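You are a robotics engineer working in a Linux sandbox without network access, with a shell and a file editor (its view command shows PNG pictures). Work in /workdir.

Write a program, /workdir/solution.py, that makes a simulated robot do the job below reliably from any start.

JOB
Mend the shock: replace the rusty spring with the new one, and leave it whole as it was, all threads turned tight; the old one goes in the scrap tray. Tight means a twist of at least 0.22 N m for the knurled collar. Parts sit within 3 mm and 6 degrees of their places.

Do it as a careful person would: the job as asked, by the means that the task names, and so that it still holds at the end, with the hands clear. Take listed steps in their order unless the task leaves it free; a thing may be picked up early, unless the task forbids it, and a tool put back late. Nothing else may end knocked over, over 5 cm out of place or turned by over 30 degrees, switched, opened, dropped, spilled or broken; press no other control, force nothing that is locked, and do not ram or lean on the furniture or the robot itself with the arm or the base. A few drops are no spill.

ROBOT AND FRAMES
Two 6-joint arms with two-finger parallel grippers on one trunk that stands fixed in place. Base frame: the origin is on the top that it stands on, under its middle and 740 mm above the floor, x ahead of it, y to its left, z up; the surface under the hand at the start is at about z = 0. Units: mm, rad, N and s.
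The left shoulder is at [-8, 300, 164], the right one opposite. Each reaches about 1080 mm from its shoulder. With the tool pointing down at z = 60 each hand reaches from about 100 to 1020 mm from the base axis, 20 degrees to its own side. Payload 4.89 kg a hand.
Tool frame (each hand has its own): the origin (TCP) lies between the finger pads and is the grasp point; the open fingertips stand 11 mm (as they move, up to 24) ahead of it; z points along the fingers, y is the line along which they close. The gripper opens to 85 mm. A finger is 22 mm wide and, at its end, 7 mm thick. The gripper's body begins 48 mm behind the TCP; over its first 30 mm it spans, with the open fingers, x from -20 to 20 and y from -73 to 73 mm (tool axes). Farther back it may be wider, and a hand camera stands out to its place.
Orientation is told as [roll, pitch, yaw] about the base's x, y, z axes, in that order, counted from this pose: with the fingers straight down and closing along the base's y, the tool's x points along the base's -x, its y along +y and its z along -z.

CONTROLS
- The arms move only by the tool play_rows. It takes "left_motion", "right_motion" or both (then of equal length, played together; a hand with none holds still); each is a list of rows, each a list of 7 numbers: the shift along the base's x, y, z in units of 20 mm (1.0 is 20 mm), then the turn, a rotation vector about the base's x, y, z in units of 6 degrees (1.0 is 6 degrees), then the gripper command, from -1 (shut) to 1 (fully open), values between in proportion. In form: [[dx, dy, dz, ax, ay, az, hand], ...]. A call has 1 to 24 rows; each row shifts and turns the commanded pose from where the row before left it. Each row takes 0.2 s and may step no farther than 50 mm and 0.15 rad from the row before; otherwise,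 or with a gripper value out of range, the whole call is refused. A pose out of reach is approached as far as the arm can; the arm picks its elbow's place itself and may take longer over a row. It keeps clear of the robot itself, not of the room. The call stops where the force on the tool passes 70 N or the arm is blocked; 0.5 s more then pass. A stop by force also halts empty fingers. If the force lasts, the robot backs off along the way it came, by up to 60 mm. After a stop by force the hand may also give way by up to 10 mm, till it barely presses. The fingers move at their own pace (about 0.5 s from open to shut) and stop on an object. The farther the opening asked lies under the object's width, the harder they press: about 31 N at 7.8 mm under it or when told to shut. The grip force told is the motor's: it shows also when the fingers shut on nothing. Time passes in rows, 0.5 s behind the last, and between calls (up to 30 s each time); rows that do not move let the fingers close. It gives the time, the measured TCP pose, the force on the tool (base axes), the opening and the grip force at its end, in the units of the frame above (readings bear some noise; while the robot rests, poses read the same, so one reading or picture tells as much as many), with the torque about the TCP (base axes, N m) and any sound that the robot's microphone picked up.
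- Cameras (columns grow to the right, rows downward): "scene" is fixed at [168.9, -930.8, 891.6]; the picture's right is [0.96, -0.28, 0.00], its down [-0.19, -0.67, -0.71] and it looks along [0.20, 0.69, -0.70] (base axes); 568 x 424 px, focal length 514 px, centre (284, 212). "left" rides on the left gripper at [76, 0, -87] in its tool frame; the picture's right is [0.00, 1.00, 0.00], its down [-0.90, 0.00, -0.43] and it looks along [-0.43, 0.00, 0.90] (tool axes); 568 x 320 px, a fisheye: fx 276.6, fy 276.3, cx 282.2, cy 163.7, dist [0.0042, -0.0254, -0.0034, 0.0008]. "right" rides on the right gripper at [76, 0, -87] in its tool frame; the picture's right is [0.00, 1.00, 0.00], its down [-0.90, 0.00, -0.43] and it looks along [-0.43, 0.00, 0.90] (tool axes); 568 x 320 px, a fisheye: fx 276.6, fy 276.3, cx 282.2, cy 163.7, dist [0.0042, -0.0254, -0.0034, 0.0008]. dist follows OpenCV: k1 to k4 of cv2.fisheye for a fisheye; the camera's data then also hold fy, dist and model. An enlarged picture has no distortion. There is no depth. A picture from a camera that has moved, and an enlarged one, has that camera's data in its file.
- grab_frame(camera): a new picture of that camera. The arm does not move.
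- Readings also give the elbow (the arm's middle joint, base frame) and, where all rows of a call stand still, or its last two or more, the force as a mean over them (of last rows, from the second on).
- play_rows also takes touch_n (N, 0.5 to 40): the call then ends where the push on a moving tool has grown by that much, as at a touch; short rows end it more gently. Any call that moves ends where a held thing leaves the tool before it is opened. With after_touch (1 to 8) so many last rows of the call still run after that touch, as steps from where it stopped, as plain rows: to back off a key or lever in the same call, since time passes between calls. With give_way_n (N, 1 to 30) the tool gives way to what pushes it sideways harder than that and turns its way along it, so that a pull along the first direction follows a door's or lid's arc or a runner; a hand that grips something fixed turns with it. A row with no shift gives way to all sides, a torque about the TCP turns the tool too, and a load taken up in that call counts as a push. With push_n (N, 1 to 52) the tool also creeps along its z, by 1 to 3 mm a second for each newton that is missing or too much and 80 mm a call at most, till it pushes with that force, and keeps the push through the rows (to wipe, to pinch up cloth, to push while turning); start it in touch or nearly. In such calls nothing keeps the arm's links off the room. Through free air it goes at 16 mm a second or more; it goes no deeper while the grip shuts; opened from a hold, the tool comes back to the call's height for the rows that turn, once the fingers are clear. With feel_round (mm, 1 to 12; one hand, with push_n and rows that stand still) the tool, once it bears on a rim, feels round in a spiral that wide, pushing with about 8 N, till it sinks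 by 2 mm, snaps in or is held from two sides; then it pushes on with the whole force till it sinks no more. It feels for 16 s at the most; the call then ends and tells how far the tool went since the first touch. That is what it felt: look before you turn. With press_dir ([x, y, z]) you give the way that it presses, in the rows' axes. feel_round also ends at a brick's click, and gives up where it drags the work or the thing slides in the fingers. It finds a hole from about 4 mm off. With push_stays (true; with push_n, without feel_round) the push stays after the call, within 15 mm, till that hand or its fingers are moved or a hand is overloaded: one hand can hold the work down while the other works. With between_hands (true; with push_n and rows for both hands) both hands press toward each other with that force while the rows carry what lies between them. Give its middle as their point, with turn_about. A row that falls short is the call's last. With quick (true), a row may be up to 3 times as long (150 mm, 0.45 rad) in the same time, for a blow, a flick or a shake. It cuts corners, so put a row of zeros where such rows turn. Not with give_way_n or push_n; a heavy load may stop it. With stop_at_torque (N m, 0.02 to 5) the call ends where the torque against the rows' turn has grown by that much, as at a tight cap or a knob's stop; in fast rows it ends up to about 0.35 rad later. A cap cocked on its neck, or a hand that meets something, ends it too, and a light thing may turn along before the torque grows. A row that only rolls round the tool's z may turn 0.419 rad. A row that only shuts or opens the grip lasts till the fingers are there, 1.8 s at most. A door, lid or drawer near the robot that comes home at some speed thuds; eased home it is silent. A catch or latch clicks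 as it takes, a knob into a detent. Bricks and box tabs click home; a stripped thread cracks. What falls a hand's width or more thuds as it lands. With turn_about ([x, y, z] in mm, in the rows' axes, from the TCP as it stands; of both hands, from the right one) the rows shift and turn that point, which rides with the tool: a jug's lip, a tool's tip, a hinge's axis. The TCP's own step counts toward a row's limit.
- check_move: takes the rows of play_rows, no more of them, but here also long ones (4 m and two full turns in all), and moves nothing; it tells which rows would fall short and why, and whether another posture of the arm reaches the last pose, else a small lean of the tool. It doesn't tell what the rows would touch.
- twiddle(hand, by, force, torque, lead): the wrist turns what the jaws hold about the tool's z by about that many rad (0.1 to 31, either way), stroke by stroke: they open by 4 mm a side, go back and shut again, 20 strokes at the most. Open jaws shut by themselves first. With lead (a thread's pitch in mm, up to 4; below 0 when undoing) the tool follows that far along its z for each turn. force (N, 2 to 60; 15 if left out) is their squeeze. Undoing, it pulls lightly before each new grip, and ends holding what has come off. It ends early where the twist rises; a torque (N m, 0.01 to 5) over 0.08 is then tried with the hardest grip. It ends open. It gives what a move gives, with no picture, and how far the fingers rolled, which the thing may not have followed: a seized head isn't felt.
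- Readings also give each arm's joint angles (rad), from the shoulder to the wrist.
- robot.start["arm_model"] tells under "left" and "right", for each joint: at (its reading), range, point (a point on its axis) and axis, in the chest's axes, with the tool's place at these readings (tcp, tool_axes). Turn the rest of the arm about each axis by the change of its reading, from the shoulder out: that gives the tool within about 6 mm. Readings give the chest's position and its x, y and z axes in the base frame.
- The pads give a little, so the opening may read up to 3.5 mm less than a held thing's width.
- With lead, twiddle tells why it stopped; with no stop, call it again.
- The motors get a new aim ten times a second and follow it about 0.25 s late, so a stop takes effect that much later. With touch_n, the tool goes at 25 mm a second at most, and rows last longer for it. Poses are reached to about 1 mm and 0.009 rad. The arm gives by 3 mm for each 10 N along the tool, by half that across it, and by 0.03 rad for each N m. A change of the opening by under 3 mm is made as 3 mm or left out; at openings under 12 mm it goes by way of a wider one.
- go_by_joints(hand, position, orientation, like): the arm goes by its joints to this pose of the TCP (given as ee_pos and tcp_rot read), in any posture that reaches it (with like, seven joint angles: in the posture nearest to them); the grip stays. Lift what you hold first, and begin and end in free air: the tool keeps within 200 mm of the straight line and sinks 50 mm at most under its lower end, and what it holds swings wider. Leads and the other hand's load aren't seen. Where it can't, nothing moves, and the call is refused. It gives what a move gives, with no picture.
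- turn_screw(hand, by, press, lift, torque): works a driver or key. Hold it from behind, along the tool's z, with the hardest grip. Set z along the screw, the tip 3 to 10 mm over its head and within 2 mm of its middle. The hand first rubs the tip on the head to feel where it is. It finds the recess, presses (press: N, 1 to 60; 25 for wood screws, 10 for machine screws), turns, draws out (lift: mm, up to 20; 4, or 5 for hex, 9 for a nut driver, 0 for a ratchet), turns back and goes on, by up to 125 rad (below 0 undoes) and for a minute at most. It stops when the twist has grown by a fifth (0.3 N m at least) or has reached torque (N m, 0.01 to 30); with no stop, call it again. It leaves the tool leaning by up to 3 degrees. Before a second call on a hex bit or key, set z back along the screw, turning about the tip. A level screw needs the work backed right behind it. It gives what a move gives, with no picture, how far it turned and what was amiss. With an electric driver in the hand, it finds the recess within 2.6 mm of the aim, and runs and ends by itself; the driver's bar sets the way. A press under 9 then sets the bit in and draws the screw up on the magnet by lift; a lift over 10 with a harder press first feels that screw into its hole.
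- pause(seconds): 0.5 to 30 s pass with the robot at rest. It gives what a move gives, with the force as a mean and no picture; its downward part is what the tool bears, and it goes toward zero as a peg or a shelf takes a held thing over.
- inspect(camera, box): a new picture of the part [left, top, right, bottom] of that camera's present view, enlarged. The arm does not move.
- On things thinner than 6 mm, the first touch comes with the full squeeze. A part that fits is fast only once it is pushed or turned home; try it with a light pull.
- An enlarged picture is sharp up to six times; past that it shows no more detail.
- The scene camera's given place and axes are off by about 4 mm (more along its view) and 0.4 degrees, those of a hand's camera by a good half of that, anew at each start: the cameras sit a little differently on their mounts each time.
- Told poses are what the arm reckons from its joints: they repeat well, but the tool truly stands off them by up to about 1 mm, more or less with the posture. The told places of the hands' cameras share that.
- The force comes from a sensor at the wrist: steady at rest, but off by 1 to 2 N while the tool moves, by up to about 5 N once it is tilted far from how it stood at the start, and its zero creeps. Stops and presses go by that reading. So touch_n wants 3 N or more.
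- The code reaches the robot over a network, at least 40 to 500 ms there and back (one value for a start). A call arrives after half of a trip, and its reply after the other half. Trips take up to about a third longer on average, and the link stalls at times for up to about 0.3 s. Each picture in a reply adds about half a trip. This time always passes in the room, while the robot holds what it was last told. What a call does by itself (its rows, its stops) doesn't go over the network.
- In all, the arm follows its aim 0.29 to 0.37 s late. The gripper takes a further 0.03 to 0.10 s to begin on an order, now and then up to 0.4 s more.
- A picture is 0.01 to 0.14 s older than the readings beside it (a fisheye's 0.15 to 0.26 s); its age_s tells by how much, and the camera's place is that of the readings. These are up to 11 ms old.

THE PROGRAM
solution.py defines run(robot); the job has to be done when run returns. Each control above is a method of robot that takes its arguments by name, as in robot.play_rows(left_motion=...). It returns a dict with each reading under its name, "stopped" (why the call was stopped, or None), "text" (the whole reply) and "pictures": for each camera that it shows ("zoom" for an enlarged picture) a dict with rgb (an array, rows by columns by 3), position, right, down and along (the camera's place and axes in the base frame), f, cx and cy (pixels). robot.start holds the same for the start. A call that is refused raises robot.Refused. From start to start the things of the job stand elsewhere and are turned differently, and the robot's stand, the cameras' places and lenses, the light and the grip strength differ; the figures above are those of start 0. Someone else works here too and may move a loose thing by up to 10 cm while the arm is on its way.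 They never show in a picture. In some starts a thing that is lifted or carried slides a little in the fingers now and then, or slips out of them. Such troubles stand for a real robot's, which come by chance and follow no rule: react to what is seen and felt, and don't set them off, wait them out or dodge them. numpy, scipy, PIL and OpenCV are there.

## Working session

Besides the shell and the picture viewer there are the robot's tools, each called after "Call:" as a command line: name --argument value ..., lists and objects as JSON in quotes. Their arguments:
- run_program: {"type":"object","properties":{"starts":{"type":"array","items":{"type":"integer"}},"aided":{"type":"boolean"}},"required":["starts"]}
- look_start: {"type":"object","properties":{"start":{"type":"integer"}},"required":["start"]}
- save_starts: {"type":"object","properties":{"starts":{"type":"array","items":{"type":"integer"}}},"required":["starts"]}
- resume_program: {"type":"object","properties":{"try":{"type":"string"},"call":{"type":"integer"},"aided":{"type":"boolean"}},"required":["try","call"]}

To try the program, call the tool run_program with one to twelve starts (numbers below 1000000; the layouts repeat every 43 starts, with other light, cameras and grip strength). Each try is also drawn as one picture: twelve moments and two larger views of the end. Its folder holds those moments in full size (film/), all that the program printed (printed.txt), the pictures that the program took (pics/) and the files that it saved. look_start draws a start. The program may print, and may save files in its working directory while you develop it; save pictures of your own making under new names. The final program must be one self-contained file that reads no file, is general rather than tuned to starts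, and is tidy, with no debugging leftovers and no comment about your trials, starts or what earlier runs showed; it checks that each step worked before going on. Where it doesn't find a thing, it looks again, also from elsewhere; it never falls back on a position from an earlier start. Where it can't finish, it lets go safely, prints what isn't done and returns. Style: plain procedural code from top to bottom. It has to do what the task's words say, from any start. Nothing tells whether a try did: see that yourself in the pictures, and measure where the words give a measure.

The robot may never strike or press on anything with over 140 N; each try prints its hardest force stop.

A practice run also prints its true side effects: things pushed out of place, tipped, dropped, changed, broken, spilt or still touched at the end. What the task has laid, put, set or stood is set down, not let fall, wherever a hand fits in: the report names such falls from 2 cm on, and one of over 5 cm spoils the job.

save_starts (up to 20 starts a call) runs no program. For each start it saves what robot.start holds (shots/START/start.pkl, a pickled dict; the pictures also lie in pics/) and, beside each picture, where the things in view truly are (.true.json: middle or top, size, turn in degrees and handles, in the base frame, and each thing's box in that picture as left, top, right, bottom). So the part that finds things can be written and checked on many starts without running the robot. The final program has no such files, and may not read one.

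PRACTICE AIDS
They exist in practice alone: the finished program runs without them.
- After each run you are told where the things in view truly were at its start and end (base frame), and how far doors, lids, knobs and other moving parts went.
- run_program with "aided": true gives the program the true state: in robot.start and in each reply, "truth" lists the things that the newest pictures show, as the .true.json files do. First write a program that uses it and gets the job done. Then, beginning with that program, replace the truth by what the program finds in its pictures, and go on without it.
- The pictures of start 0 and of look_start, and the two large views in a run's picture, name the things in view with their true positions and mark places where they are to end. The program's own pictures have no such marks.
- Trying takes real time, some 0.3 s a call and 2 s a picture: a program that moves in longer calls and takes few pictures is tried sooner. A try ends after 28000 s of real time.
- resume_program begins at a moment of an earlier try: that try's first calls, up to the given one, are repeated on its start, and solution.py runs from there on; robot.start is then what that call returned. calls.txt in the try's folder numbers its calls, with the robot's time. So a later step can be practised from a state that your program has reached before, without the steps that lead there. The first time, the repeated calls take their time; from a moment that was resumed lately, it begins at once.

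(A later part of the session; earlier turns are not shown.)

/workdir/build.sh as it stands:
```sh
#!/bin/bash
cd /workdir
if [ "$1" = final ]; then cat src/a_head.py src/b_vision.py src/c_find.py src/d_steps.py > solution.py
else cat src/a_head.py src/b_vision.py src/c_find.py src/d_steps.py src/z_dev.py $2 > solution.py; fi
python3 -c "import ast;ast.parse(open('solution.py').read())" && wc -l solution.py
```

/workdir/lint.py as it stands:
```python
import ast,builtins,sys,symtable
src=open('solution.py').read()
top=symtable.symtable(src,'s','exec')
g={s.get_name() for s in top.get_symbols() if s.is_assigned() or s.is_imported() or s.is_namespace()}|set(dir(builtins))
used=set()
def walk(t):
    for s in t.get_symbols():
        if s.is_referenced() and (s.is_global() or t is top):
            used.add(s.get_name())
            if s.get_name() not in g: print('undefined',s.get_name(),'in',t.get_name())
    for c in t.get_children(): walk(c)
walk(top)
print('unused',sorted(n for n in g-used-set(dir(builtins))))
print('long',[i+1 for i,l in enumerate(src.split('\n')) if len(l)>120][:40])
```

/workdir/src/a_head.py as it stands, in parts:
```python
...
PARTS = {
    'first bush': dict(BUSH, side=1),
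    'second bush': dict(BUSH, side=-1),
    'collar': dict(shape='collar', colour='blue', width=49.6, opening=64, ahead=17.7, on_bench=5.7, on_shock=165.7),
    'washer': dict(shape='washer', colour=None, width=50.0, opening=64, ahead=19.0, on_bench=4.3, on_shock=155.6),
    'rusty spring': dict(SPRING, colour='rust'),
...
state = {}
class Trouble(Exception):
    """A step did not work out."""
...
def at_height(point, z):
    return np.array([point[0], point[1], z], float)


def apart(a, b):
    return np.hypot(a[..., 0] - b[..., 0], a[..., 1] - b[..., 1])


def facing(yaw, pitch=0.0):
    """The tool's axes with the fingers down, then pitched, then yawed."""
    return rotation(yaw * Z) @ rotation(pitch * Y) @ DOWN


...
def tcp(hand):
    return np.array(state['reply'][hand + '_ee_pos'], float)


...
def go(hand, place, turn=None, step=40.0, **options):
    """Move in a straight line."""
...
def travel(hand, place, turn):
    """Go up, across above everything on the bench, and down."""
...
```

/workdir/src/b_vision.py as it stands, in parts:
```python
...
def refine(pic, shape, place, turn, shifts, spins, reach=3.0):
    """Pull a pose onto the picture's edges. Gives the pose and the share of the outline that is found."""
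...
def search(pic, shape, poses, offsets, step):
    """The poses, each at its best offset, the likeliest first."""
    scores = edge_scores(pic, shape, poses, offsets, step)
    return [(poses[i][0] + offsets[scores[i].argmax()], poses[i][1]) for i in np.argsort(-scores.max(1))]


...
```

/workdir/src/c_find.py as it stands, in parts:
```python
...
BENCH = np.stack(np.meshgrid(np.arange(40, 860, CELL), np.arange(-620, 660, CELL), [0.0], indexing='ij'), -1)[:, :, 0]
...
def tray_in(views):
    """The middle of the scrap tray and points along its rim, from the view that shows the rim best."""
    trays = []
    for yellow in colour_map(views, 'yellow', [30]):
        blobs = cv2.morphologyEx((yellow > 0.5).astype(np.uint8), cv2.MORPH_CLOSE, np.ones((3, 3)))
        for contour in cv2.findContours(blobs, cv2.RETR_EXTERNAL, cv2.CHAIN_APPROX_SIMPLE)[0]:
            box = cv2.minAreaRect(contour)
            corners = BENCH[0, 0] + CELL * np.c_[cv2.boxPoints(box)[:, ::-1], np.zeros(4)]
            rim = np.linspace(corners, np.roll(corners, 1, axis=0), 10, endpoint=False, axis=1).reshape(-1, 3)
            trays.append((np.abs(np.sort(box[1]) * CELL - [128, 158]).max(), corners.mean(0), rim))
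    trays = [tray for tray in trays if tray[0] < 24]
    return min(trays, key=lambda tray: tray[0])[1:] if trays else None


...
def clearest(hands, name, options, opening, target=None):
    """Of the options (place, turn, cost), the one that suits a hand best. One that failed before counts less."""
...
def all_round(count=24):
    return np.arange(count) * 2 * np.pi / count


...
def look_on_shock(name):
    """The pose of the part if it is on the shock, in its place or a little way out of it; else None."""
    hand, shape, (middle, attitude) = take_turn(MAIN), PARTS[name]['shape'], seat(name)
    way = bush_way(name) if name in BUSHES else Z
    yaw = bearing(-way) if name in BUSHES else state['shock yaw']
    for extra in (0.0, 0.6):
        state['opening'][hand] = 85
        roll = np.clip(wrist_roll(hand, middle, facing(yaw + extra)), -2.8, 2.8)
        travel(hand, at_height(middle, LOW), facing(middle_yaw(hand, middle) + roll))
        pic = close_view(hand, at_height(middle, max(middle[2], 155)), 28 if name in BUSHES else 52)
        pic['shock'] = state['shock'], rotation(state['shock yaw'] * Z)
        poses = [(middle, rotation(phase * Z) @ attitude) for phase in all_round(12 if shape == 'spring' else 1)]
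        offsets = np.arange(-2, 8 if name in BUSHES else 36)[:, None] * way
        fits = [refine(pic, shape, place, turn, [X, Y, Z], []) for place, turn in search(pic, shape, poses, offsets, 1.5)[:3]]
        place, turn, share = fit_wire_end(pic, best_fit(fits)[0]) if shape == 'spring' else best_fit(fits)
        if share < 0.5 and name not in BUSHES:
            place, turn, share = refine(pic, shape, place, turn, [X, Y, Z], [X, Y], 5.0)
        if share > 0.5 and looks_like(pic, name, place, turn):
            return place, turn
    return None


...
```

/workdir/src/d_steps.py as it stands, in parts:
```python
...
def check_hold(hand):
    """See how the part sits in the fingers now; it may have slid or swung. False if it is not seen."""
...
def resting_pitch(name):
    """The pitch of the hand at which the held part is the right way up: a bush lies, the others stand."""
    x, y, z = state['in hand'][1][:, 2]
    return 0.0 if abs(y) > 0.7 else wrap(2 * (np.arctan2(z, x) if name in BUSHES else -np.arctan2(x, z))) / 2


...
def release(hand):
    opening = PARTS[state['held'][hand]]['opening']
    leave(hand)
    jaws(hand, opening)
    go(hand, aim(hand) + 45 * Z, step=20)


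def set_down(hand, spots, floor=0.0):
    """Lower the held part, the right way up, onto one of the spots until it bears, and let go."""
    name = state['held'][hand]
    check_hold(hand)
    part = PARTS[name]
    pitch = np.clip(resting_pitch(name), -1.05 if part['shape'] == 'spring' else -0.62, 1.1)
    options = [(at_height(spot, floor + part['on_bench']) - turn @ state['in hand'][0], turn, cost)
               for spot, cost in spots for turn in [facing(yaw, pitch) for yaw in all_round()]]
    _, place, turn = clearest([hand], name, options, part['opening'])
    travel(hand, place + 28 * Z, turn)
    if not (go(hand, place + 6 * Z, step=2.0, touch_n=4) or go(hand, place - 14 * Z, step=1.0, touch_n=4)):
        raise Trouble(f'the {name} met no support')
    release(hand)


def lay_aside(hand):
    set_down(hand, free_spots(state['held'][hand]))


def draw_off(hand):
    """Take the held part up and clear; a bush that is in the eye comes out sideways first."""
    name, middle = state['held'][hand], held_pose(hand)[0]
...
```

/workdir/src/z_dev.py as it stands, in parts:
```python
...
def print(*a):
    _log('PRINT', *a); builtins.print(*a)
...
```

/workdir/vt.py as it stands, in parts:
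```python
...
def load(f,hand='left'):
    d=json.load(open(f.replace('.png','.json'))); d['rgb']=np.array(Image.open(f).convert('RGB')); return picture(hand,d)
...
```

```bash
cd /workdir && sed -i 's/np.roll(corners, 1, axis=0)/np.roll(corners, -1, axis=0)/' src/c_find.py && cat > /tmp/v.py <<'EOF'
exec(open('vt.py').read())
V=[load(f) for f in sorted(glob.glob('runs/021_start1/pics/*_left.png'))[1:5]]
mid,rim=tray_in(V)
print(mid,[round(cv2.pointPolygonTest(rim[:, :2].astype(np.float32), p, True),1) for p in ((432.,130.),(380.,130.),(432.,220.))])
EOF
python3 /tmp/v.py; grep -v '^  #' runs/021_start8/log.txt | cut -c1-210 | grep -B12 -A22 'slipped' | grep -v 'clearest.*look_for'; grep -B4 'slipped' runs/021_start8/log.txt | cut -c1-250
```

```text
[432. 128.   0.] [64.0, 12.0, -12.0]
* clearest rusty spring left [430.6, 131.8, 111.3] yaw -15 pitch 0.00 crowd 0 from set_down cpu 0.0
* fit_resting look_for rusty spring [430.1, 131.8, 52.2] ax [0.0, 0.0, 1.0] ph 77 0.75 [0.7, 0.62, 0.45, 0.42, 0.53, 0.64, 0.75, 0.75] true [([430.0, 131.0, 52.0], -102.0, 0)] cpu 1.5
* tray_in [430.0, 132.0, 0.0] true [([430.0, 130.0, 18.0], -90.0, 0)] cpu 0.0
PRINT Trying to put the rusty spring in the scrap tray: the rusty spring is not in the tray.
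* fit_resting look_for rusty spring [430.1, 132.1, 52.4] ax [0.0, 0.0, 1.0] ph 79 0.75 [0.72, 0.63, 0.51, 0.43, 0.52, 0.59, 0.69, 0.71] true [([430.0, 131.0, 52.0], -102.0, 0)] cpu 1.6
* tray_in [430.0, 132.0, 0.0] true [([430.0, 130.0, 18.0], -90.0, 0)] cpu 0.0
* fit_resting look_for rusty spring [430.1, 132.1, 52.2] ax [0.0, 0.0, 1.0] ph 78 0.76 [0.74, 0.58, 0.52, 0.42, 0.52, 0.55, 0.69, 0.7] true [([430.0, 131.0, 52.0], -102.0, 0)] cpu 1.5
* clearest rusty spring left [430.1, 132.1, 110.2] yaw -15 pitch 0.00 crowd 0 from take_from_bench cpu 0.1
* precheck [-0.1, -0.0, 0.0] [0.79]
PRINT Trying to put the rusty spring in the scrap tray: the rusty spring slipped out of the fingers.
* colour_guesses rusty spring [[472.0, 80.0, 0.0], [504.0, 28.0, 0.0]] cpu 0.2
* fit_resting look_for rusty spring [477.3, 62.4, 43.1] ax [0.511, -0.805, 0.301] ph 132 0.86 [0.33, 0.84, 0.85, 0.86, 0.86, 0.32, 0.36, 0.32] true [([478.0, 60.0, 42.0], -37.0, 72)] cpu 0.7
* fit_resting look_for rusty spring [477.7, 62.0, 42.6] ax [-0.513, 0.803, -0.304] ph -28 0.90 [0.34, 0.3, 0.38, 0.4, 0.36, 0.57, 0.89, 0.9] true [([478.0, 60.0, 42.0], -37.0, 72)] cpu 0.7
* tray_in [452.0, 92.0, 0.0] true [([452.0, 91.0, 18.0], -92.0, 0)] cpu 0.0
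* tray_in [452.0, 92.0, 0.0] true [([452.0, 91.0, 18.0], -92.0, 0)] cpu 0.0
* fit_resting look_for rusty spring [477.6, 61.9, 42.8] ax [-0.513, 0.803, -0.303] ph -24 0.89 [0.28, 0.31, 0.37, 0.37, 0.32, 0.51, 0.89, 0.88] true [([478.0, 60.0, 42.0], -37.0, 72)] cpu 0.7
* clearest rusty spring left [491.2, 40.5, 59.1] yaw -57 pitch 0.55 crowd 18 from take_from_bench cpu 0.0
* precheck [0.7, -0.1, 0.0] [0.91]
* check_hold rusty spring inhand [13.2, -0.0, 29.1] ax [0.657, -0.002, 0.754] ph 164 world [478.2, 62.6, 98.9] [0.93] true [([478.0, 61.0, 99.0], -34.0, 72)] cpu 0.1
* clearest rusty spring left [593.5, 70.5, 78.1] yaw -45 pitch -0.72 crowd 0 from set_down cpu 0.1
* fit_resting look_for rusty spring [599.1, 63.5, 48.5] ax [0.0, 0.0, 1.0] ph 141 0.76 [0.7, 0.61, 0.44, 0.45, 0.56, 0.67, 0.76, 0.75] true [([599.0, 62.0, 48.0], -37.0, 0)] cpu 1.5
* clearest rusty spring left [599.1, 63.5, 106.5] yaw 30 pitch 0.00 crowd 0 from take_from_bench cpu 0.1
* precheck [-0.1, -0.2, 0.0] [0.79]
* tray_in [452.0, 92.0, 0.0] true [([453.0, 91.0, 18.0], -92.0, 0)] cpu 0.0
* check_hold rusty spring inhand [-1.5, -0.0, 59.3] ax [0.037, 0.024, -0.999] ph 50 world [453.3, 91.6, 285.0] [0.64, 0.56, 0.69, 0.5, 0.81, 0.56] true [([453.0, 89.0, 284.0], -94.0, 3)] cpu 0.8
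* clearest rusty spring left [452.7, 92.0, 110.8] yaw 0 pitch 0.04 crowd 0 from set_down cpu 0.0
* fit_resting look_for rusty spring [453.5, 89.4, 52.4] ax [0.0, 0.0, 1.0] ph 110 0.75 [0.75, 0.55, 0.45, 0.47, 0.54, 0.64, 0.75, 0.79] true [([454.0, 88.0, 52.0], -71.0, 0)] cpu 1.5
  #274 444.9 l [429.8, 132.2, 110.1] [0.0, -0.002, -0.262] F [0.9, -0.7, 1.5] Tz 0.02 w 48.8 34.8 
  #275 446.3 l [429.5, 132.4, 121.9] [0.0, -0.002, -0.262] F [0.5, 0.1, -1.3] Tz -0.02 w 48.8 34.4 
  #276 447.7 l [429.3, 132.2, 167.4] [0.0, 0.0, -0.262] F [0.4, 0.0, -2.4] Tz -0.01 w 48.8 34.7 
  #277 449.2 l [429.2, 132.4, 316.3] [0.002, -0.003, -0.262] F [0.9, -0.4, 0.5] Tz -0.01 w 0.0 27.6 heard: thud | stopped in row 5 (left hand): the held thing left the tool; the commanded pose is now the measured one
PRINT Trying to put the rusty spring in the scrap tray: the rusty spring slipped out of the fingers.
```

```bash
cd /workdir && grep -v '^  #' runs/021_start26/log.txt | cut -c1-200 | sed -n '/slipped/,$p' | grep -v 'clearest.*look_for' | sed 's/\[0\.[0-9][0-9]*, 0\.[0-9, .]*\] true/true/' | head -48; grep -B3 'slipped\|met something' runs/021_start26/log.txt | cut -c1-250; grep -B3 'slipped' runs/021_start0/log.txt | cut -c1-250
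```

```text
PRINT Trying to put the rusty spring in the scrap tray: the rusty spring slipped out of the fingers.
* colour_guesses rusty spring [[408.0, 492.0, 0.0], [768.0, 528.0, 0.0], [820.0, 560.0, 0.0], [400.0, 432.0, 0.0]] cpu 0.2
* fit_resting look_for rusty spring [406.2, 509.3, 28.4] ax [-0.079, 0.995, -0.056] ph 5 0.75 true [([406.0, 510.0, 27.0], -175.0, 93)] cpu 2.3
* fit_resting look_for rusty spring [406.1, 509.5, 28.5] ax [-0.077, 0.996, -0.055] ph 5 0.84 true [([406.0, 510.0, 27.0], -175.0, 93)] cpu 2.1
* tray_in [435.9, 430.7, 0.0] true [([435.0, 432.0, 18.0], -95.0, 0)] cpu 0.0
* fit_resting look_for rusty spring [406.1, 509.5, 28.0] ax [-0.077, 0.996, -0.055] ph 5 0.81 true [([406.0, 510.0, 27.0], -175.0, 93)] cpu 2.0
* clearest rusty spring left [403.9, 538.0, 35.3] yaw -265 pitch 0.80 crowd 16 from take_from_bench cpu 0.0
* precheck [0.3, 0.3, 0.0] [0.9]
* check_hold rusty spring inhand [14.9, -0.0, 27.0] ax [-0.741, -0.001, -0.671] ph -77 world [406.2, 508.5, 84.0] [0.72] true [([407.0, 509.0, 84.0], -173.0, 93)] cpu 0.1
* clearest rusty spring left [324.9, 7.1, 76.7] yaw -45 pitch -0.83 crowd 0 from set_down cpu 0.1
* fit_resting look_for rusty spring [285.3, 20.4, 46.8] ax [-0.097, 0.069, 0.993] ph 105 0.43 true [([267.0, 31.0, 48.0], 29.0, 0)] cpu 2.1
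* fit_resting look_for rusty spring [264.5, 32.0, 48.5] ax [0.0, 0.0, 1.0] ph -152 0.64 true [([264.0, 32.0, 48.0], 29.0, 0)] cpu 1.5
* fit_resting look_for rusty spring [264.2, 31.7, 48.4] ax [0.0, 0.0, 1.0] ph -150 0.75 true [([264.0, 32.0, 48.0], 29.0, 0)] cpu 1.6
* clearest rusty spring left [264.2, 31.7, 106.4] yaw -59 pitch 0.00 crowd 0 from take_from_bench cpu 0.1
* precheck [-0.2, -0.0, 0.0] [0.73]
* tray_in [431.9, 424.2, 0.0] true [([431.0, 425.0, 18.0], -100.0, 0)] cpu 0.0
* check_hold rusty spring inhand [1.0, -0.0, 58.6] ax [-0.005, -0.0, -1.0] ph -89 world [435.0, 431.0, 285.8] [0.81] true [([435.0, 431.0, 285.0], 111.0, 0)] cpu 0.1
* clearest rusty spring left [432.5, 424.0, 110.1] yaw -15 pitch -0.00 crowd 0 from set_down cpu 0.0
* fit_resting look_for rusty spring [431.9, 423.6, 51.9] ax [0.0, 0.0, 1.0] ph -104 0.73 true [([432.0, 424.0, 52.0], 74.0, 0)] cpu 1.5
* tray_in [431.5, 424.4, 0.0] true [([431.0, 425.0, 18.0], -100.0, 0)] cpu 0.0
PRINT Trying to put the rusty spring in the scrap tray: the rusty spring is not in the tray.
* fit_resting look_for rusty spring [432.3, 423.4, 51.7] ax [0.0, 0.0, 1.0] ph -106 0.72 true [([432.0, 424.0, 52.0], 74.0, 0)] cpu 2.6
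* tray_in [432.1, 424.5, 0.0] true [([431.0, 425.0, 18.0], -100.0, 0)] cpu 0.0
* fit_resting look_for rusty spring [432.2, 423.6, 52.3] ax [0.0, 0.0, 1.0] ph -104 0.68 true [([432.0, 424.0, 52.0], 74.0, 0)] cpu 1.3
* fit_resting look_for rusty spring [431.9, 423.4, 52.4] ax [0.0, 0.0, 1.0] ph -105 0.80 true [([432.0, 424.0, 52.0], 74.0, 0)] cpu 1.5
* clearest rusty spring left [431.9, 423.4, 110.4] yaw -15 pitch 0.00 crowd 0 from take_from_bench cpu 0.1
* precheck [0.1, 0.1, 0.0] [0.73]
PRINT Trying to put the rusty spring in the scrap tray: the rusty spring slipped out of the fingers.
* colour_guesses rusty spring [[436.0, 496.0, 0.0], [768.0, 524.0, 0.0], [812.0, 568.0, 0.0], [432.0, 436.0, 0.0]] cpu 0.2
* fit_resting look_for rusty spring [432.9, 506.1, 28.8] ax [0.082, -0.994, 0.077] ph -14 0.79 true [([433.0, 507.0, 27.0], -12.0, 95)] cpu 0.7
* tray_in [432.0, 430.0, 0.0] true [([431.0, 431.0, 18.0], -101.0, 0)] cpu 0.0
* fit_resting look_for rusty spring [432.6, 506.2, 28.7] ax [-0.084, 0.994, -0.075] ph 172 0.82 true [([433.0, 507.0, 27.0], -12.0, 95)] cpu 2.1
* clearest rusty spring left [430.2, 534.6, 35.6] yaw -265 pitch 0.80 crowd 21 from take_from_bench cpu 0.0
* precheck [0.4, 0.3, 0.0] [0.89]
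PRINT Trying to put the rusty spring in the scrap tray: the fingers met something on their way down.
* fit_resting look_for rusty spring [432.2, 505.4, 28.7] ax [-0.09, 0.993, -0.074] ph 173 0.82 true [([433.0, 506.0, 27.0], -12.0, 95)] cpu 2.1
* tray_in [432.2, 429.8, 0.0] true [([431.0, 430.0, 18.0], -101.0, 0)] cpu 0.0
* fit_resting look_for rusty spring [432.5, 505.3, 28.8] ax [-0.09, 0.993, -0.075] ph 173 0.81 true [([433.0, 506.0, 27.0], -12.0, 95)] cpu 2.0
* clearest rusty spring left [435.1, 476.8, 38.7] yaw -84 pitch 0.80 crowd 27 from take_from_bench cpu 0.0
* precheck [0.1, -0.5, 0.0] [0.84]
* check_hold rusty spring inhand [13.0, 0.0, 29.0] ax [0.645, -0.004, 0.764] ph -25 world [431.1, 505.7, 84.9] [0.92] true [([431.0, 507.0, 84.0], -10.0, 94)] cpu 0.1
* clearest rusty spring left [325.8, 6.2, 78.1] yaw -45 pitch -0.70 crowd 0 from set_down cpu 0.1
* fit_resting look_for rusty spring [332.6, -2.0, 48.0] ax [0.0, 0.0, 1.0] ph -31 0.71 true [([332.0, -1.0, 48.0], -31.0, 180)] cpu 1.5
* clearest rusty spring left [332.6, -2.0, 106.0] yaw -45 pitch 0.00 crowd 0 from take_from_bench cpu 0.1
* precheck [0.1, 0.1, 0.0] [0.76]
* tray_in [431.7, 429.2, 0.0] true [([431.0, 430.0, 18.0], -101.0, 0)] cpu 0.0
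* check_hold rusty spring inhand [1.5, -0.0, 58.5] ax [-0.0, -0.004, -1.0] ph 165 world [430.2, 429.3, 286.7] [0.8] true [([431.0, 429.0, 287.0], 37.0, 179)] cpu 0.1
* clearest rusty spring left [432.7, 430.2, 110.0] yaw 45 pitch -0.00 crowd 0 from set_down cpu 0.0
  #188 356.8 l [430.3, 427.8, 122.1] [0.002, -0.002, 0.262] F [-0.8, 0.0, -3.4] Tz 0.0 w 48.8 38.8 
  #189 358.3 l [430.3, 427.9, 167.0] [0.002, -0.002, 0.262] F [-0.4, 0.2, -3.0] Tz 0.02 w 48.8 38.6 
  #190 360.1 l [430.3, 428.0, 324.5] [-0.003, -0.004, 0.262] F [-0.9, -0.3, -1.1] Tz 0.01 w 0.0 31.6 heard: thud | stopped in row 5 (left hand): the held thing left the tool; the commanded pose is now the measured one
PRINT Trying to put the rusty spring in the scrap tray: the rusty spring slipped out of the fingers.
--
  #301 555.0 l [432.0, 423.6, 110.3] [0.0, -0.002, -0.263] F [-1.2, 0.6, 0.3] Tz 0.01 w 48.8 38.5 
  #302 556.5 l [431.8, 423.3, 122.0] [0.0, -0.002, -0.263] F [-1.3, -0.3, -3.5] Tz 0.0 w 48.8 38.7 
  #303 558.0 l [432.0, 423.3, 167.0] [0.0, 0.002, -0.263] F [-1.5, -0.1, -0.5] Tz -0.01 w 0.0 6.9 stopped in row 3 (left hand): the held thing left the tool; the commanded pose is now the measured one
PRINT Trying to put the rusty spring in the scrap tray: the rusty spring slipped out of the fingers.
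--
  #328 601.8 l [430.4, 533.7, 84.7] [-0.002, 0.799, 1.651] F [-2.4, -1.4, -1.5] Tz 0.23 w 68.3 0.0 
  #329 602.9 l [430.7, 534.2, 60.3] [0.0, 0.799, 1.651] F [-1.2, -2.3, -1.2] Tz 0.13 w 68.3 0.2 
  #330 605.6 l [430.3, 534.4, 45.9] [0.002, 0.8, 1.651] F [-2.1, -1.4, -1.6] Tz 0.17 w 68.3 0.3 stopped in row 10 (left hand): TOUCH
PRINT Trying to put the rusty spring in the scrap tray: the fingers met something on their way down.
  #130 241.0 l [350.3, -150.9, 174.8] [0.007, 0.0, -0.004] F [0.5, 3.4, 0.8] Tz 0.0 w 50.0 31.0 
  #131 242.4 l [349.9, -150.8, 185.5] [0.005, 0.0, -0.004] F [1.0, 2.9, -1.2] Tz 0.0 w 50.0 30.7 
  #132 243.7 l [350.3, -151.5, 236.5] [0.0, -0.002, -0.005] F [-0.2, 0.4, 0.1] Tz -0.01 w 0.0 17.9 stopped in row 4 (left hand): the held thing left the tool; the commanded pose is now the measured one
PRINT Trying to lift off the washer: the washer slipped out of the fingers.
```

```bash
cd /workdir && grep -A16 'clearest rusty spring left \[324.9' runs/021_start26/log.txt | cut -c1-190; grep -A8 'clearest rusty spring left \[325.8' runs/021_start26/log.txt | cut -c1-190;  grep -A8 'clearest rusty spring left \[593.5' runs/021_start8/log.txt | cut -c1-190; grep -A14 'washer slipped' runs/021_start0/log.txt | grep -v '^  #' | cut -c1-220; grep -c 'LOW MOVE' runs/021_start*/log.txt
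```

```text
* clearest rusty spring left [324.9, 7.1, 76.7] yaw -45 pitch -0.83 crowd 0 from set_down cpu 0.1
  #226 423.6 l [403.8, 538.2, 345.1] [0.0, 0.798, 1.647] F [-1.7, -2.1, -5.0] Tz 0.14 w 47.6 38.6 
  #227 429.4 l [341.4, 113.4, 345.1] [0.002, -0.506, -0.302] F [-1.2, 0.0, -3.1] Tz 0.09 w 47.6 37.5 
  #228 431.5 l [326.0, 7.9, 345.3] [0.005, -0.836, -0.794] F [-1.8, -1.2, -4.4] Tz 0.25 w 47.6 38.1 
  #229 434.5 l [325.2, 7.6, 104.7] [0.003, -0.836, -0.794] F [-1.9, -1.8, -3.6] Tz 0.32 w 47.6 38.6 
  #230 437.6 l [325.9, 7.2, 82.9] [0.003, -0.836, -0.794] F [-2.2, -1.1, -4.4] Tz 0.29 w 47.6 38.4 
  #231 440.3 l [326.1, 6.9, 76.7] [0.004, -0.834, -0.794] F [-2.0, -0.8, -3.9] Tz 0.26 w 47.6 38.8 stopped in row 10 (left hand): TOUCH
  #232 441.6 l [326.2, 6.9, 77.0] [0.003, -0.836, -0.794] F [-2.0, -0.9, -1.4] Tz 0.26 w 68.0 0.2 
  #233 443.1 l [326.1, 7.3, 121.6] [0.003, -0.836, -0.794] F [-2.3, -0.8, -2.4] Tz 0.26 w 68.0 0.1 
* clearest rusty spring left [333.2, -0.2, 165.0] yaw -30 pitch 0.00 crowd 0 from look_for cpu 0.1
  #234 445.4 l [325.3, 7.8, 344.9] [0.003, -0.834, -0.792] F [-1.6, -1.2, -1.4] Tz 0.24 w 84.8 0.0 
  #235 448.0 l [333.6, 0.3, 345.1] [0.0, 0.002, -0.527] F [-1.3, -0.6, -0.2] Tz 0.0 w 84.8 0.1 
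  #236 450.5 l [333.7, -0.1, 164.8] [0.0, 0.004, -0.527] F [-0.8, -0.9, 0.2] Tz 0.03 w 84.8 0.0 
  #237 inspect left
* fit_resting look_for rusty spring [285.3, 20.4, 46.8] ax [-0.097, 0.069, 0.993] ph 105 0.43 [0.11, 0.13, 0.1, 0.12, 0.11, 0.11, 0.11, 0.1] true [([267.0, 31.0, 48.0], 29.0, 0)] cpu 2.1
* clearest rusty spring left [285.3, 20.4, 165.0] yaw -59 pitch 0.00 crowd 0 from look_for cpu 0.1
  #238 454.6 l [333.7, -0.3, 254.6] [-0.002, 0.0, -0.527] F [-1.2, 0.7, -0.4] Tz 0.02 w 84.8 0.1 
* clearest rusty spring left [325.8, 6.2, 78.1] yaw -45 pitch -0.70 crowd 0 from set_down cpu 0.1
  #356 655.7 l [434.6, 475.7, 344.9] [-0.003, 0.801, -1.482] F [-0.4, 1.4, -2.9] Tz 0.03 w 47.6 39.2 
  #357 659.9 l [325.2, 5.7, 344.7] [0.004, -0.697, -0.793] F [-2.0, -0.7, -3.8] Tz 0.21 w 47.6 38.4 
  #358 662.8 l [325.1, 5.5, 106.5] [0.004, -0.7, -0.791] F [-1.5, -1.4, -3.5] Tz 0.24 w 47.6 39.2 
  #359 666.1 l [325.9, 4.6, 84.0] [0.003, -0.698, -0.791] F [-1.4, -1.8, -3.0] Tz 0.25 w 47.6 38.7 
  #360 668.3 l [326.2, 5.4, 79.7] [0.003, -0.698, -0.791] F [-2.0, -1.2, -3.2] Tz 0.24 w 47.6 39.1 stopped in row 8 (left hand): TOUCH
  #361 669.6 l [326.2, 5.4, 79.9] [0.003, -0.698, -0.791] F [-1.7, -1.0, -1.5] Tz 0.21 w 68.0 0.1 
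  #362 671.2 l [326.0, 5.2, 124.7] [0.003, -0.698, -0.791] F [-0.8, -1.1, -0.8] Tz 0.14 w 68.0 0.1 
* clearest rusty spring left [332.4, -0.7, 165.0] yaw -30 pitch 0.00 crowd 0 from look_for cpu 0.1
* clearest rusty spring left [593.5, 70.5, 78.1] yaw -45 pitch -0.72 crowd 0 from set_down cpu 0.1
  #317 508.4 l [491.8, 40.5, 346.1] [-0.005, 0.55, -1.009] F [2.2, -0.8, -1.7] Tz 0.12 w 48.5 34.8 
  #318 511.4 l [593.1, 70.4, 345.8] [0.005, -0.714, -0.793] F [-0.4, -1.9, -1.2] Tz 0.12 w 48.5 34.8 
  #319 514.2 l [593.5, 70.3, 107.2] [0.005, -0.712, -0.792] F [-0.3, -1.3, -1.0] Tz 0.1 w 48.5 35.0 
  #320 517.2 l [593.4, 69.9, 85.2] [0.005, -0.712, -0.792] F [-0.3, -1.8, -0.9] Tz 0.15 w 48.5 35.3 
  #321 520.1 l [593.0, 69.7, 77.4] [0.005, -0.712, -0.792] F [-0.4, -2.0, -0.7] Tz 0.16 w 48.5 34.0 stopped in row 11 (left hand): TOUCH
  #322 521.3 l [593.0, 69.7, 77.4] [0.005, -0.721, -0.794] F [-0.4, -2.1, 1.5] Tz 0.16 w 68.5 0.0 
  #323 522.7 l [593.3, 69.8, 122.6] [0.005, -0.72, -0.793] F [-0.3, -1.8, 1.3] Tz 0.11 w 68.5 0.1 
* clearest rusty spring left [599.4, 63.4, 165.0] yaw 30 pitch 0.00 crowd 0 from look_for cpu 0.1
PRINT Trying to lift off the washer: the washer slipped out of the fingers.
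* look_on_shock washer [350.2, -151.3, 156.2] ax [0.0, 0.0, 1.0] ph 0 [0.85] true [([350.0, -150.0, 156.0], -93.0, 0)] cpu 0.1
runs/021_start0/log.txt:0
runs/021_start1/log.txt:0
runs/021_start21/log.txt:0
runs/021_start22/log.txt:0
runs/021_start26/log.txt:0
runs/021_start27/log.txt:0
runs/021_start35/log.txt:0
runs/021_start37/log.txt:0
runs/021_start39/log.txt:0
runs/021_start4/log.txt:0
runs/021_start6/log.txt:0
runs/021_start8/log.txt:0
```

```bash
cd /workdir && python3 - <<'EOF'
p='src/d_steps.py'; s=open(p).read()
old=s[s.index('def set_down('):s.index('def lay_aside(')]
new='''def set_down(hand, spots, floor=0.0):
    """Lower the held part, the right way up, onto one of the spots until it bears, and let go."""
    name = state['held'][hand]
    part, spring = PARTS[name], PARTS[name]['shape'] == 'spring'
    for _ in range(1 + spring):
        check_hold(hand)
        pitch = np.clip(resting_pitch(name), -1.05 if spring else -0.62, 1.1)
        options = [(at_height(spot, floor + part['on_bench']) - turn @ state['in hand'][0], turn, cost)
                   for spot, cost in spots for turn in [facing(yaw, pitch) for yaw in all_round()]]
        _, place, turn = clearest([hand], name, options, part['opening'])
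        travel(hand, place + 38 * Z, turn)
        spots = [(place + turn @ state['in hand'][0], 0.0)]
    if not (go(hand, place + 6 * Z, step=2.5, touch_n=4) or go(hand, place - 14 * Z, step=1.0, touch_n=4)):
        raise Trouble(f'the {name} met no support')
    if tcp(hand)[2] > place[2] + 12 + 25 * abs(resting_pitch(name) - pitch):
        state['bare'][apart(BENCH, place) < 40] = 0
        raise Trouble(f'the {name} met something on its way down')
    release(hand)


'''
s=s.replace(old,new)
open(p,'w').write(s)
p='src/c_find.py'; s=open(p).read()
s=s.replace('''        fits = [refine(pic, shape, place, turn, [X, Y, Z], []) for place, turn in search(pic, shape, poses, offsets, 1.5)[:3]]''','''        fits = [refine(pic, shape, *pose, [X, Y, Z], []) for pose in search(pic, shape, poses, offsets, 1.5)[:3]]''')
open(p,'w').write(s)
EOF
./build.sh final; python3 lint.py; ./build.sh
```

```text
1499 solution.py
unused ['run']
long []
1585 solution.py
```

Call:
run_program --starts '[0,22,27]' --aided true

```text
start 0: the program ran to its end; ended at 652 s after 374 calls; force stops 0; side effects: none; picture: runs/022_start0/film.png
truly, at the start (base frame, mm): new spring middle [249.0, -208.0, 48.0], turned 82.0 degrees; nylon washer middle [350.0, -150.0, 155.0], turned -90.0 degrees; knurled collar middle [350.0, -150.0, 166.0], turned -90.0 degrees; eye bush middle [350.0, -139.0, 195.0], turned 90.0 degrees; eye bush middle [350.0, -161.0, 195.0], turned 90.0 degrees; rusty spring middle [350.0, -150.0, 104.0], turned -90.0 degrees; shock scrap top [430.0, 130.0, 4.0], turned -90.0 degrees; leaflet middle [684.0, -441.0, 133.0], turned -86.0 degrees; scrap tray middle [430.0, 130.0, 18.0], turned -90.0 degrees
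truly, at the end (base frame, mm): new spring middle [349.0, -149.0, 104.0], turned -155.0 degrees; nylon washer middle [350.0, -150.0, 155.0], turned -99.0 degrees; knurled collar middle [350.0, -150.0, 166.0], turned -173.0 degrees; eye bush middle [350.0, -139.0, 195.0], turned 0.0 degrees; eye bush middle [350.0, -161.0, 195.0], turned 0.0 degrees; rusty spring middle [432.0, 129.0, 52.0], turned -108.0 degrees; shock scrap top [430.0, 130.0, 4.0], turned -90.0 degrees
The shock is mended and the rusty spring is in the scrap tray.

start 22: the program ran to its end; ended at 740 s after 403 calls; force stops 0; side effects: none; picture: runs/022_start22/film.png
truly, at the start (base frame, mm): new spring middle [238.0, -382.0, 48.0], turned 147.0 degrees; nylon washer middle [350.0, -150.0, 155.0], turned -90.0 degrees; knurled collar middle [350.0, -150.0, 166.0], turned -90.0 degrees; eye bush middle [350.0, -139.0, 195.0], turned 90.0 degrees; eye bush middle [350.0, -161.0, 195.0], turned 90.0 degrees; rusty spring middle [350.0, -150.0, 104.0], turned -90.0 degrees; shock scrap top [430.0, 130.0, 4.0], turned -90.0 degrees; scrap tray middle [430.0, 130.0, 18.0], turned -90.0 degrees
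truly, at the end (base frame, mm): new spring middle [350.0, -151.0, 104.0], turned -92.0 degrees; nylon washer middle [350.0, -150.0, 155.0], turned -91.0 degrees; knurled collar middle [350.0, -150.0, 166.0], turned -155.0 degrees; eye bush middle [350.0, -139.0, 195.0], turned 180.0 degrees; eye bush middle [350.0, -161.0, 195.0], turned 0.0 degrees; rusty spring middle [432.0, 128.0, 52.0], turned -105.0 degrees; shock scrap top [430.0, 130.0, 4.0], turned -90.0 degrees
The shock is mended and the rusty spring is in the scrap tray.

start 27: the program ran to its end; ended at 738 s after 387 calls; force stops 0; side effects: none; picture: runs/022_start27/film.png
truly, at the start (base frame, mm): new spring middle [197.0, -306.0, 48.0], turned 166.0 degrees; nylon washer middle [200.0, -100.0, 155.0], turned -90.0 degrees; knurled collar middle [200.0, -100.0, 166.0], turned -90.0 degrees; eye bush middle [200.0, -89.0, 195.0], turned 90.0 degrees; eye bush middle [200.0, -111.0, 195.0], turned 90.0 degrees; rusty spring middle [200.0, -100.0, 104.0], turned -90.0 degrees; shock scrap top [280.0, 180.0, 4.0], turned -90.0 degrees; leaflet middle [507.0, -251.0, 133.0], turned -80.0 degrees
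truly, at the end (base frame, mm): new spring middle [199.0, -100.0, 104.0], turned -160.0 degrees; nylon washer middle [200.0, -100.0, 155.0], turned -44.0 degrees; knurled collar middle [200.0, -100.0, 166.0], turned -152.0 degrees; eye bush middle [200.0, -89.0, 195.0], turned 0.0 degrees; eye bush middle [200.0, -111.0, 195.0], turned 180.0 degrees; rusty spring middle [282.0, 177.0, 52.0], turned -105.0 degrees; shock scrap top [280.0, 180.0, 4.0], turned -90.0 degrees
The shock is mended and the rusty spring is in the scrap tray.
```

```bash
cd /workdir && cat > lg.sh <<'EOF'
#!/bin/bash
# lg.sh RUNDIR [from-pattern] : compact log
grep -v '^  #' $1/log.txt | sed -n "/${2:-STEP}/,\$p" | sed 's/\[0\.[0-9]*, [0-9., ]*\] true/true/; s/ cpu [0-9.]*$//; s/\.0\([],)]\)/\1/g' | cut -c1-${3:-190}
EOF
chmod +x lg.sh; for s in 0 22 27; do echo "== $s"; ./lg.sh runs/022_start$s 'STEP see how' | grep 'spring\|STEP fit the w' | grep -v 'STEP see that\|tray_in' | grep -v 'rusty.*look_for\|look_for rusty'; done; sed -n '/STEP fit the new/,/STEP fit the washer/p' runs/022_start0/log.txt | grep '^  #' | tail -16 | cut -c1-170
```

```text
== 0
STEP see how the rusty spring is turned call 141 t 258.4
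* look_on_shock rusty spring [349.1, -151.2, 103.6] ax [0, 0, 1] ph 25 true [([350, -150, 104], -90, 0)]
STEP put the rusty spring in the scrap tray call 144 t 262.1
* check_hold rusty spring inhand [-1.6, -0, 61.4] ax [0.004, 0.002, -1] ph 154 world [429, 126.5, 283.4] [0.7] true [([428, 126, 286], -115, 0)]
* clearest rusty spring left [430.6, 130.4, 112.9] yaw -15 pitch 0.00 crowd 0 from set_down
* check_hold rusty spring inhand [-0.1, -0, 62.1] ax [-0, 0.002, -1] ph 154 world [430.8, 130.7, 88.9] [0.73] true [([431, 130, 92], -108, 1)]
* clearest rusty spring left [431.9, 130, 113.6] yaw -15 pitch -0.00 crowd 0 from set_down
STEP fit the new spring call 172 t 304.3
* clearest new spring left [249.2, -208.5, 165] yaw -30 pitch 0.00 crowd 1 from look_for
* fit_resting look_for new spring [248.9, -208.7, 48.4] ax [0, 0, 1] ph -98 0.84 true [([249, -208, 48], 82, 0)]
* clearest new spring left [248.9, -208.7, 106.4] yaw -59 pitch 0.00 crowd 1 from take_from_bench
* check_hold new spring inhand [-0.7, 0, 59.2] ax [0.028, -0.004, -1] ph -142 world [349.4, -150.2, 262.7] [0.91] true [([349, -149, 263], -155, 2)]
* look_on_shock new spring [348.8, -150.4, 104.9] ax [0, 0, 1] ph 22 true [([349, -149, 104], -155, 0)]
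STEP fit the washer call 202 t 357.0
PRINT The shock is mended and the rusty spring is in the scrap tray.
== 22
STEP see how the rusty spring is turned call 141 t 275.5
* look_on_shock rusty spring [351, -150.2, 104.6] ax [0, 0, 1] ph 90 true [([350, -150, 104], -90, 0)]
STEP put the rusty spring in the scrap tray call 144 t 279.5
* check_hold rusty spring inhand [0.7, -0, 57.8] ax [0.001, 0.003, -1] ph 89 world [432, 130.6, 287.1] [0.86] true [([432, 130, 286], -111, 0)]
* clearest rusty spring left [432.7, 127.8, 109.3] yaw -15 pitch 0.00 crowd 0 from set_down
* check_hold rusty spring inhand [0.6, 0, 57.9] ax [0, 0.003, -1] ph 89 world [432.9, 128.1, 89.6] [0.87] true [([432, 128, 89], -105, 0)]
* clearest rusty spring left [432.6, 127.8, 109.4] yaw -15 pitch 0.00 crowd 0 from set_down
STEP fit the new spring call 171 t 322.8
* clearest new spring left [238.2, -324, 150.3] yaw -90 pitch -0.50 crowd 0 from look_for
* fit_resting look_for new spring [238.1, -381.8, 48.5] ax [0, 0, 1] ph -31 0.91 true [([238, -382, 48], 147, 0)]
* clearest new spring left [238.2, -382.2, 108.8] yaw -75 pitch -0.30 crowd 0 from take_from_bench
* check_hold new spring inhand [18.6, 0, 58.2] ax [-0.3, 0.005, -0.954] ph 135 world [238.4, -381, 104.9] [0.96] true [([238, -381, 104], 147, 0)]
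* clearest new spring left [284.3, 83.8, 108.6] yaw -30 pitch -0.30 crowd 0 from set_down
* check_hold new spring inhand [17.8, 0, 57.7] ax [-0.301, 0.005, -0.954] ph 135 world [284.7, 83.7, 85.3] [0.95] true [([284, 84, 85], -169, 0)]
* clearest new spring left [283.6, 84.2, 107.9] yaw -30 pitch -0.31 crowd 0 from set_down
* clearest new spring left [284.2, 84.1, 165] yaw -30 pitch 0.00 crowd 0 from look_for
* fit_resting look_for new spring [284.5, 83.6, 47.8] ax [0, 0, 1] ph 13 0.90 true [([283, 84, 48], -169, 0)]
* clearest new spring left [284.5, 83.6, 105.8] yaw -30 pitch 0.00 crowd 0 from take_from_bench
* check_hold new spring inhand [0.4, -0, 58.2] ax [-0.001, 0.004, -1] ph 136 world [350.6, -149.9, 263.7] [0.94] true [([350, -150, 263], -92, 0)]
* look_on_shock new spring [350.3, -150.7, 105.3] ax [0, 0, 1] ph 26 true [([350, -151, 104], -92, 0)]
STEP fit the washer call 228 t 424.2
PRINT The shock is mended and the rusty spring is in the scrap tray.
== 27
STEP see how the rusty spring is turned call 146 t 292.6
* look_on_shock rusty spring [199.9, -99.8, 103.7] ax [0, 0, 1] ph 23 true [([200, -100, 104], -90, 0)]
STEP put the rusty spring in the scrap tray call 150 t 299.5
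* check_hold rusty spring inhand [-0.3, -0, 57.6] ax [0.007, 0.003, -1] ph 89 world [281.8, 180, 287.7] true [([282, 180, 287], -113, 0)]
* clearest rusty spring left [282, 178, 109.1] yaw -15 pitch 0.01 crowd 0 from set_down
* check_hold rusty spring inhand [-0, -0, 57.8] ax [0.005, 0.003, -1] ph 89 world [281.6, 177.7, 90.2] [0.85] true [([282, 177, 90], -105, 0)]
* clearest rusty spring left [282.3, 177.9, 109.3] yaw -15 pitch 0.01 crowd 0 from set_down
STEP fit the new spring call 177 t 345.6
* clearest new spring left [197.3, -306.2, 165] yaw -90 pitch 0.00 crowd 0 from look_for
* fit_resting look_for new spring [197, -306.3, 48.2] ax [0, 0, 1] ph -10 0.84 true [([197, -306, 48], 166, 0)]
* clearest new spring left [197, -306.3, 106.2] yaw -90 pitch 0.00 crowd 0 from take_from_bench
* check_hold new spring inhand [0.7, -0, 57.6] ax [0.008, 0.005, -1] ph 100 world [199.1, -100.2, 264.1] [0.93] true [([199, -101, 263], -160, 0)]
* look_on_shock new spring [199.2, -99.8, 104.9] ax [0, 0, 1] ph 23 true [([199, -100, 104], -160, 0)]
STEP fit the washer call 207 t 399.5
PRINT The shock is mended and the rusty spring is in the scrap tray.
  #187 326.4 l [248.1, -208.3, 118.0] [0.002, -0.007, -1.051] F [0.2, -0.3, -2.6] Tz -0.01 w 47.6 30.8 
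  #188 327.8 l [248.2, -208.4, 163.1] [0.002, -0.007, -1.051] F [-0.2, 0.1, -2.6] Tz 0.0 w 47.6 30.2 
  #189 329.7 l [248.0, -208.4, 344.4] [0.002, -0.007, -1.051] F [0.0, 0.4, -2.5] Tz -0.02 w 47.6 30.3 
  #190 333.6 l [349.0, -150.7, 344.7] [0.003, -0.002, 1.098] F [0.1, -0.1, -1.6] Tz 0.0 w 47.6 30.8 
  #191 334.6 l [349.2, -151.0, 321.9] [0.003, -0.002, 1.096] F [0.5, 0.7, -2.1] Tz 0.01 w 47.6 30.7 
  #192 inspect left
  #193 335.9 l [349.7, -149.6, 322.7] [-0.003, 0.025, 1.096] F [0.2, -0.2, -2.1] Tz 0.0 w 47.6 30.3 
  #194 341.4 l [350.0, -150.3, 250.5] [-0.002, 0.023, 1.096] F [0.1, -0.2, -1.3] Tz 0.0 w 47.6 30.1 
  #195 347.0 l [350.4, -150.2, 178.6] [0.003, 0.025, 1.096] F [0.4, 0.6, -1.5] Tz 0.02 w 47.6 30.4 
  #196 348.6 l [350.3, -150.1, 167.0] [0.003, 0.025, 1.096] F [-0.5, 0.6, -1.7] Tz 0.01 w 47.6 30.9 
  #197 350.6 l [350.0, -150.3, 163.1] [0.003, 0.025, 1.096] F [0.4, -0.4, -1.9] Tz 0.0 w 47.6 30.0 stopped in row 7 (left hand): TOUCH
  #198 351.8 l [350.1, -150.3, 163.1] [0.003, 0.025, 1.096] F [0.1, 0.6, 0.8] Tz 0.01 w 68.0 0.0 
  #199 353.2 l [350.1, -150.3, 208.4] [0.001, 0.025, 1.096] F [0.2, 0.3, 0.6] Tz -0.01 w 68.0 0.1 
  #200 354.4 l [349.7, -149.9, 255.1] [0.001, 0.025, 1.096] F [0.0, 0.4, -0.3] Tz -0.01 w 85.3 0.1 
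  #201 357.0 l [349.5, -151.1, 255.2] [0.005, -0.002, -0.007] F [-0.2, -0.2, 0.4] Tz 0.0 w 85.3 0.1 
  #202 inspect left
```

```bash
cd /workdir && wc -l src/*.py && cat build.sh && ls runs | tail -20
```

```text
  262 src/a_head.py
  236 src/b_vision.py
  468 src/c_find.py
  533 src/d_steps.py
   86 src/z_dev.py
 1585 total
#!/bin/bash
cd /workdir
if [ "$1" = final ]; then cat src/a_head.py src/b_vision.py src/c_find.py src/d_steps.py > solution.py
else cat src/a_head.py src/b_vision.py src/c_find.py src/d_steps.py src/z_dev.py $2 > solution.py; fi
python3 -c "import ast;ast.parse(open('solution.py').read())" && wc -l solution.py
019_start4
019_start6
019_start8
020_start0
020_start22
021_start0
021_start1
021_start21
021_start22
021_start26
021_start27
021_start35
021_start37
021_start39
021_start4
021_start6
021_start8
022_start0
022_start22
022_start27
```

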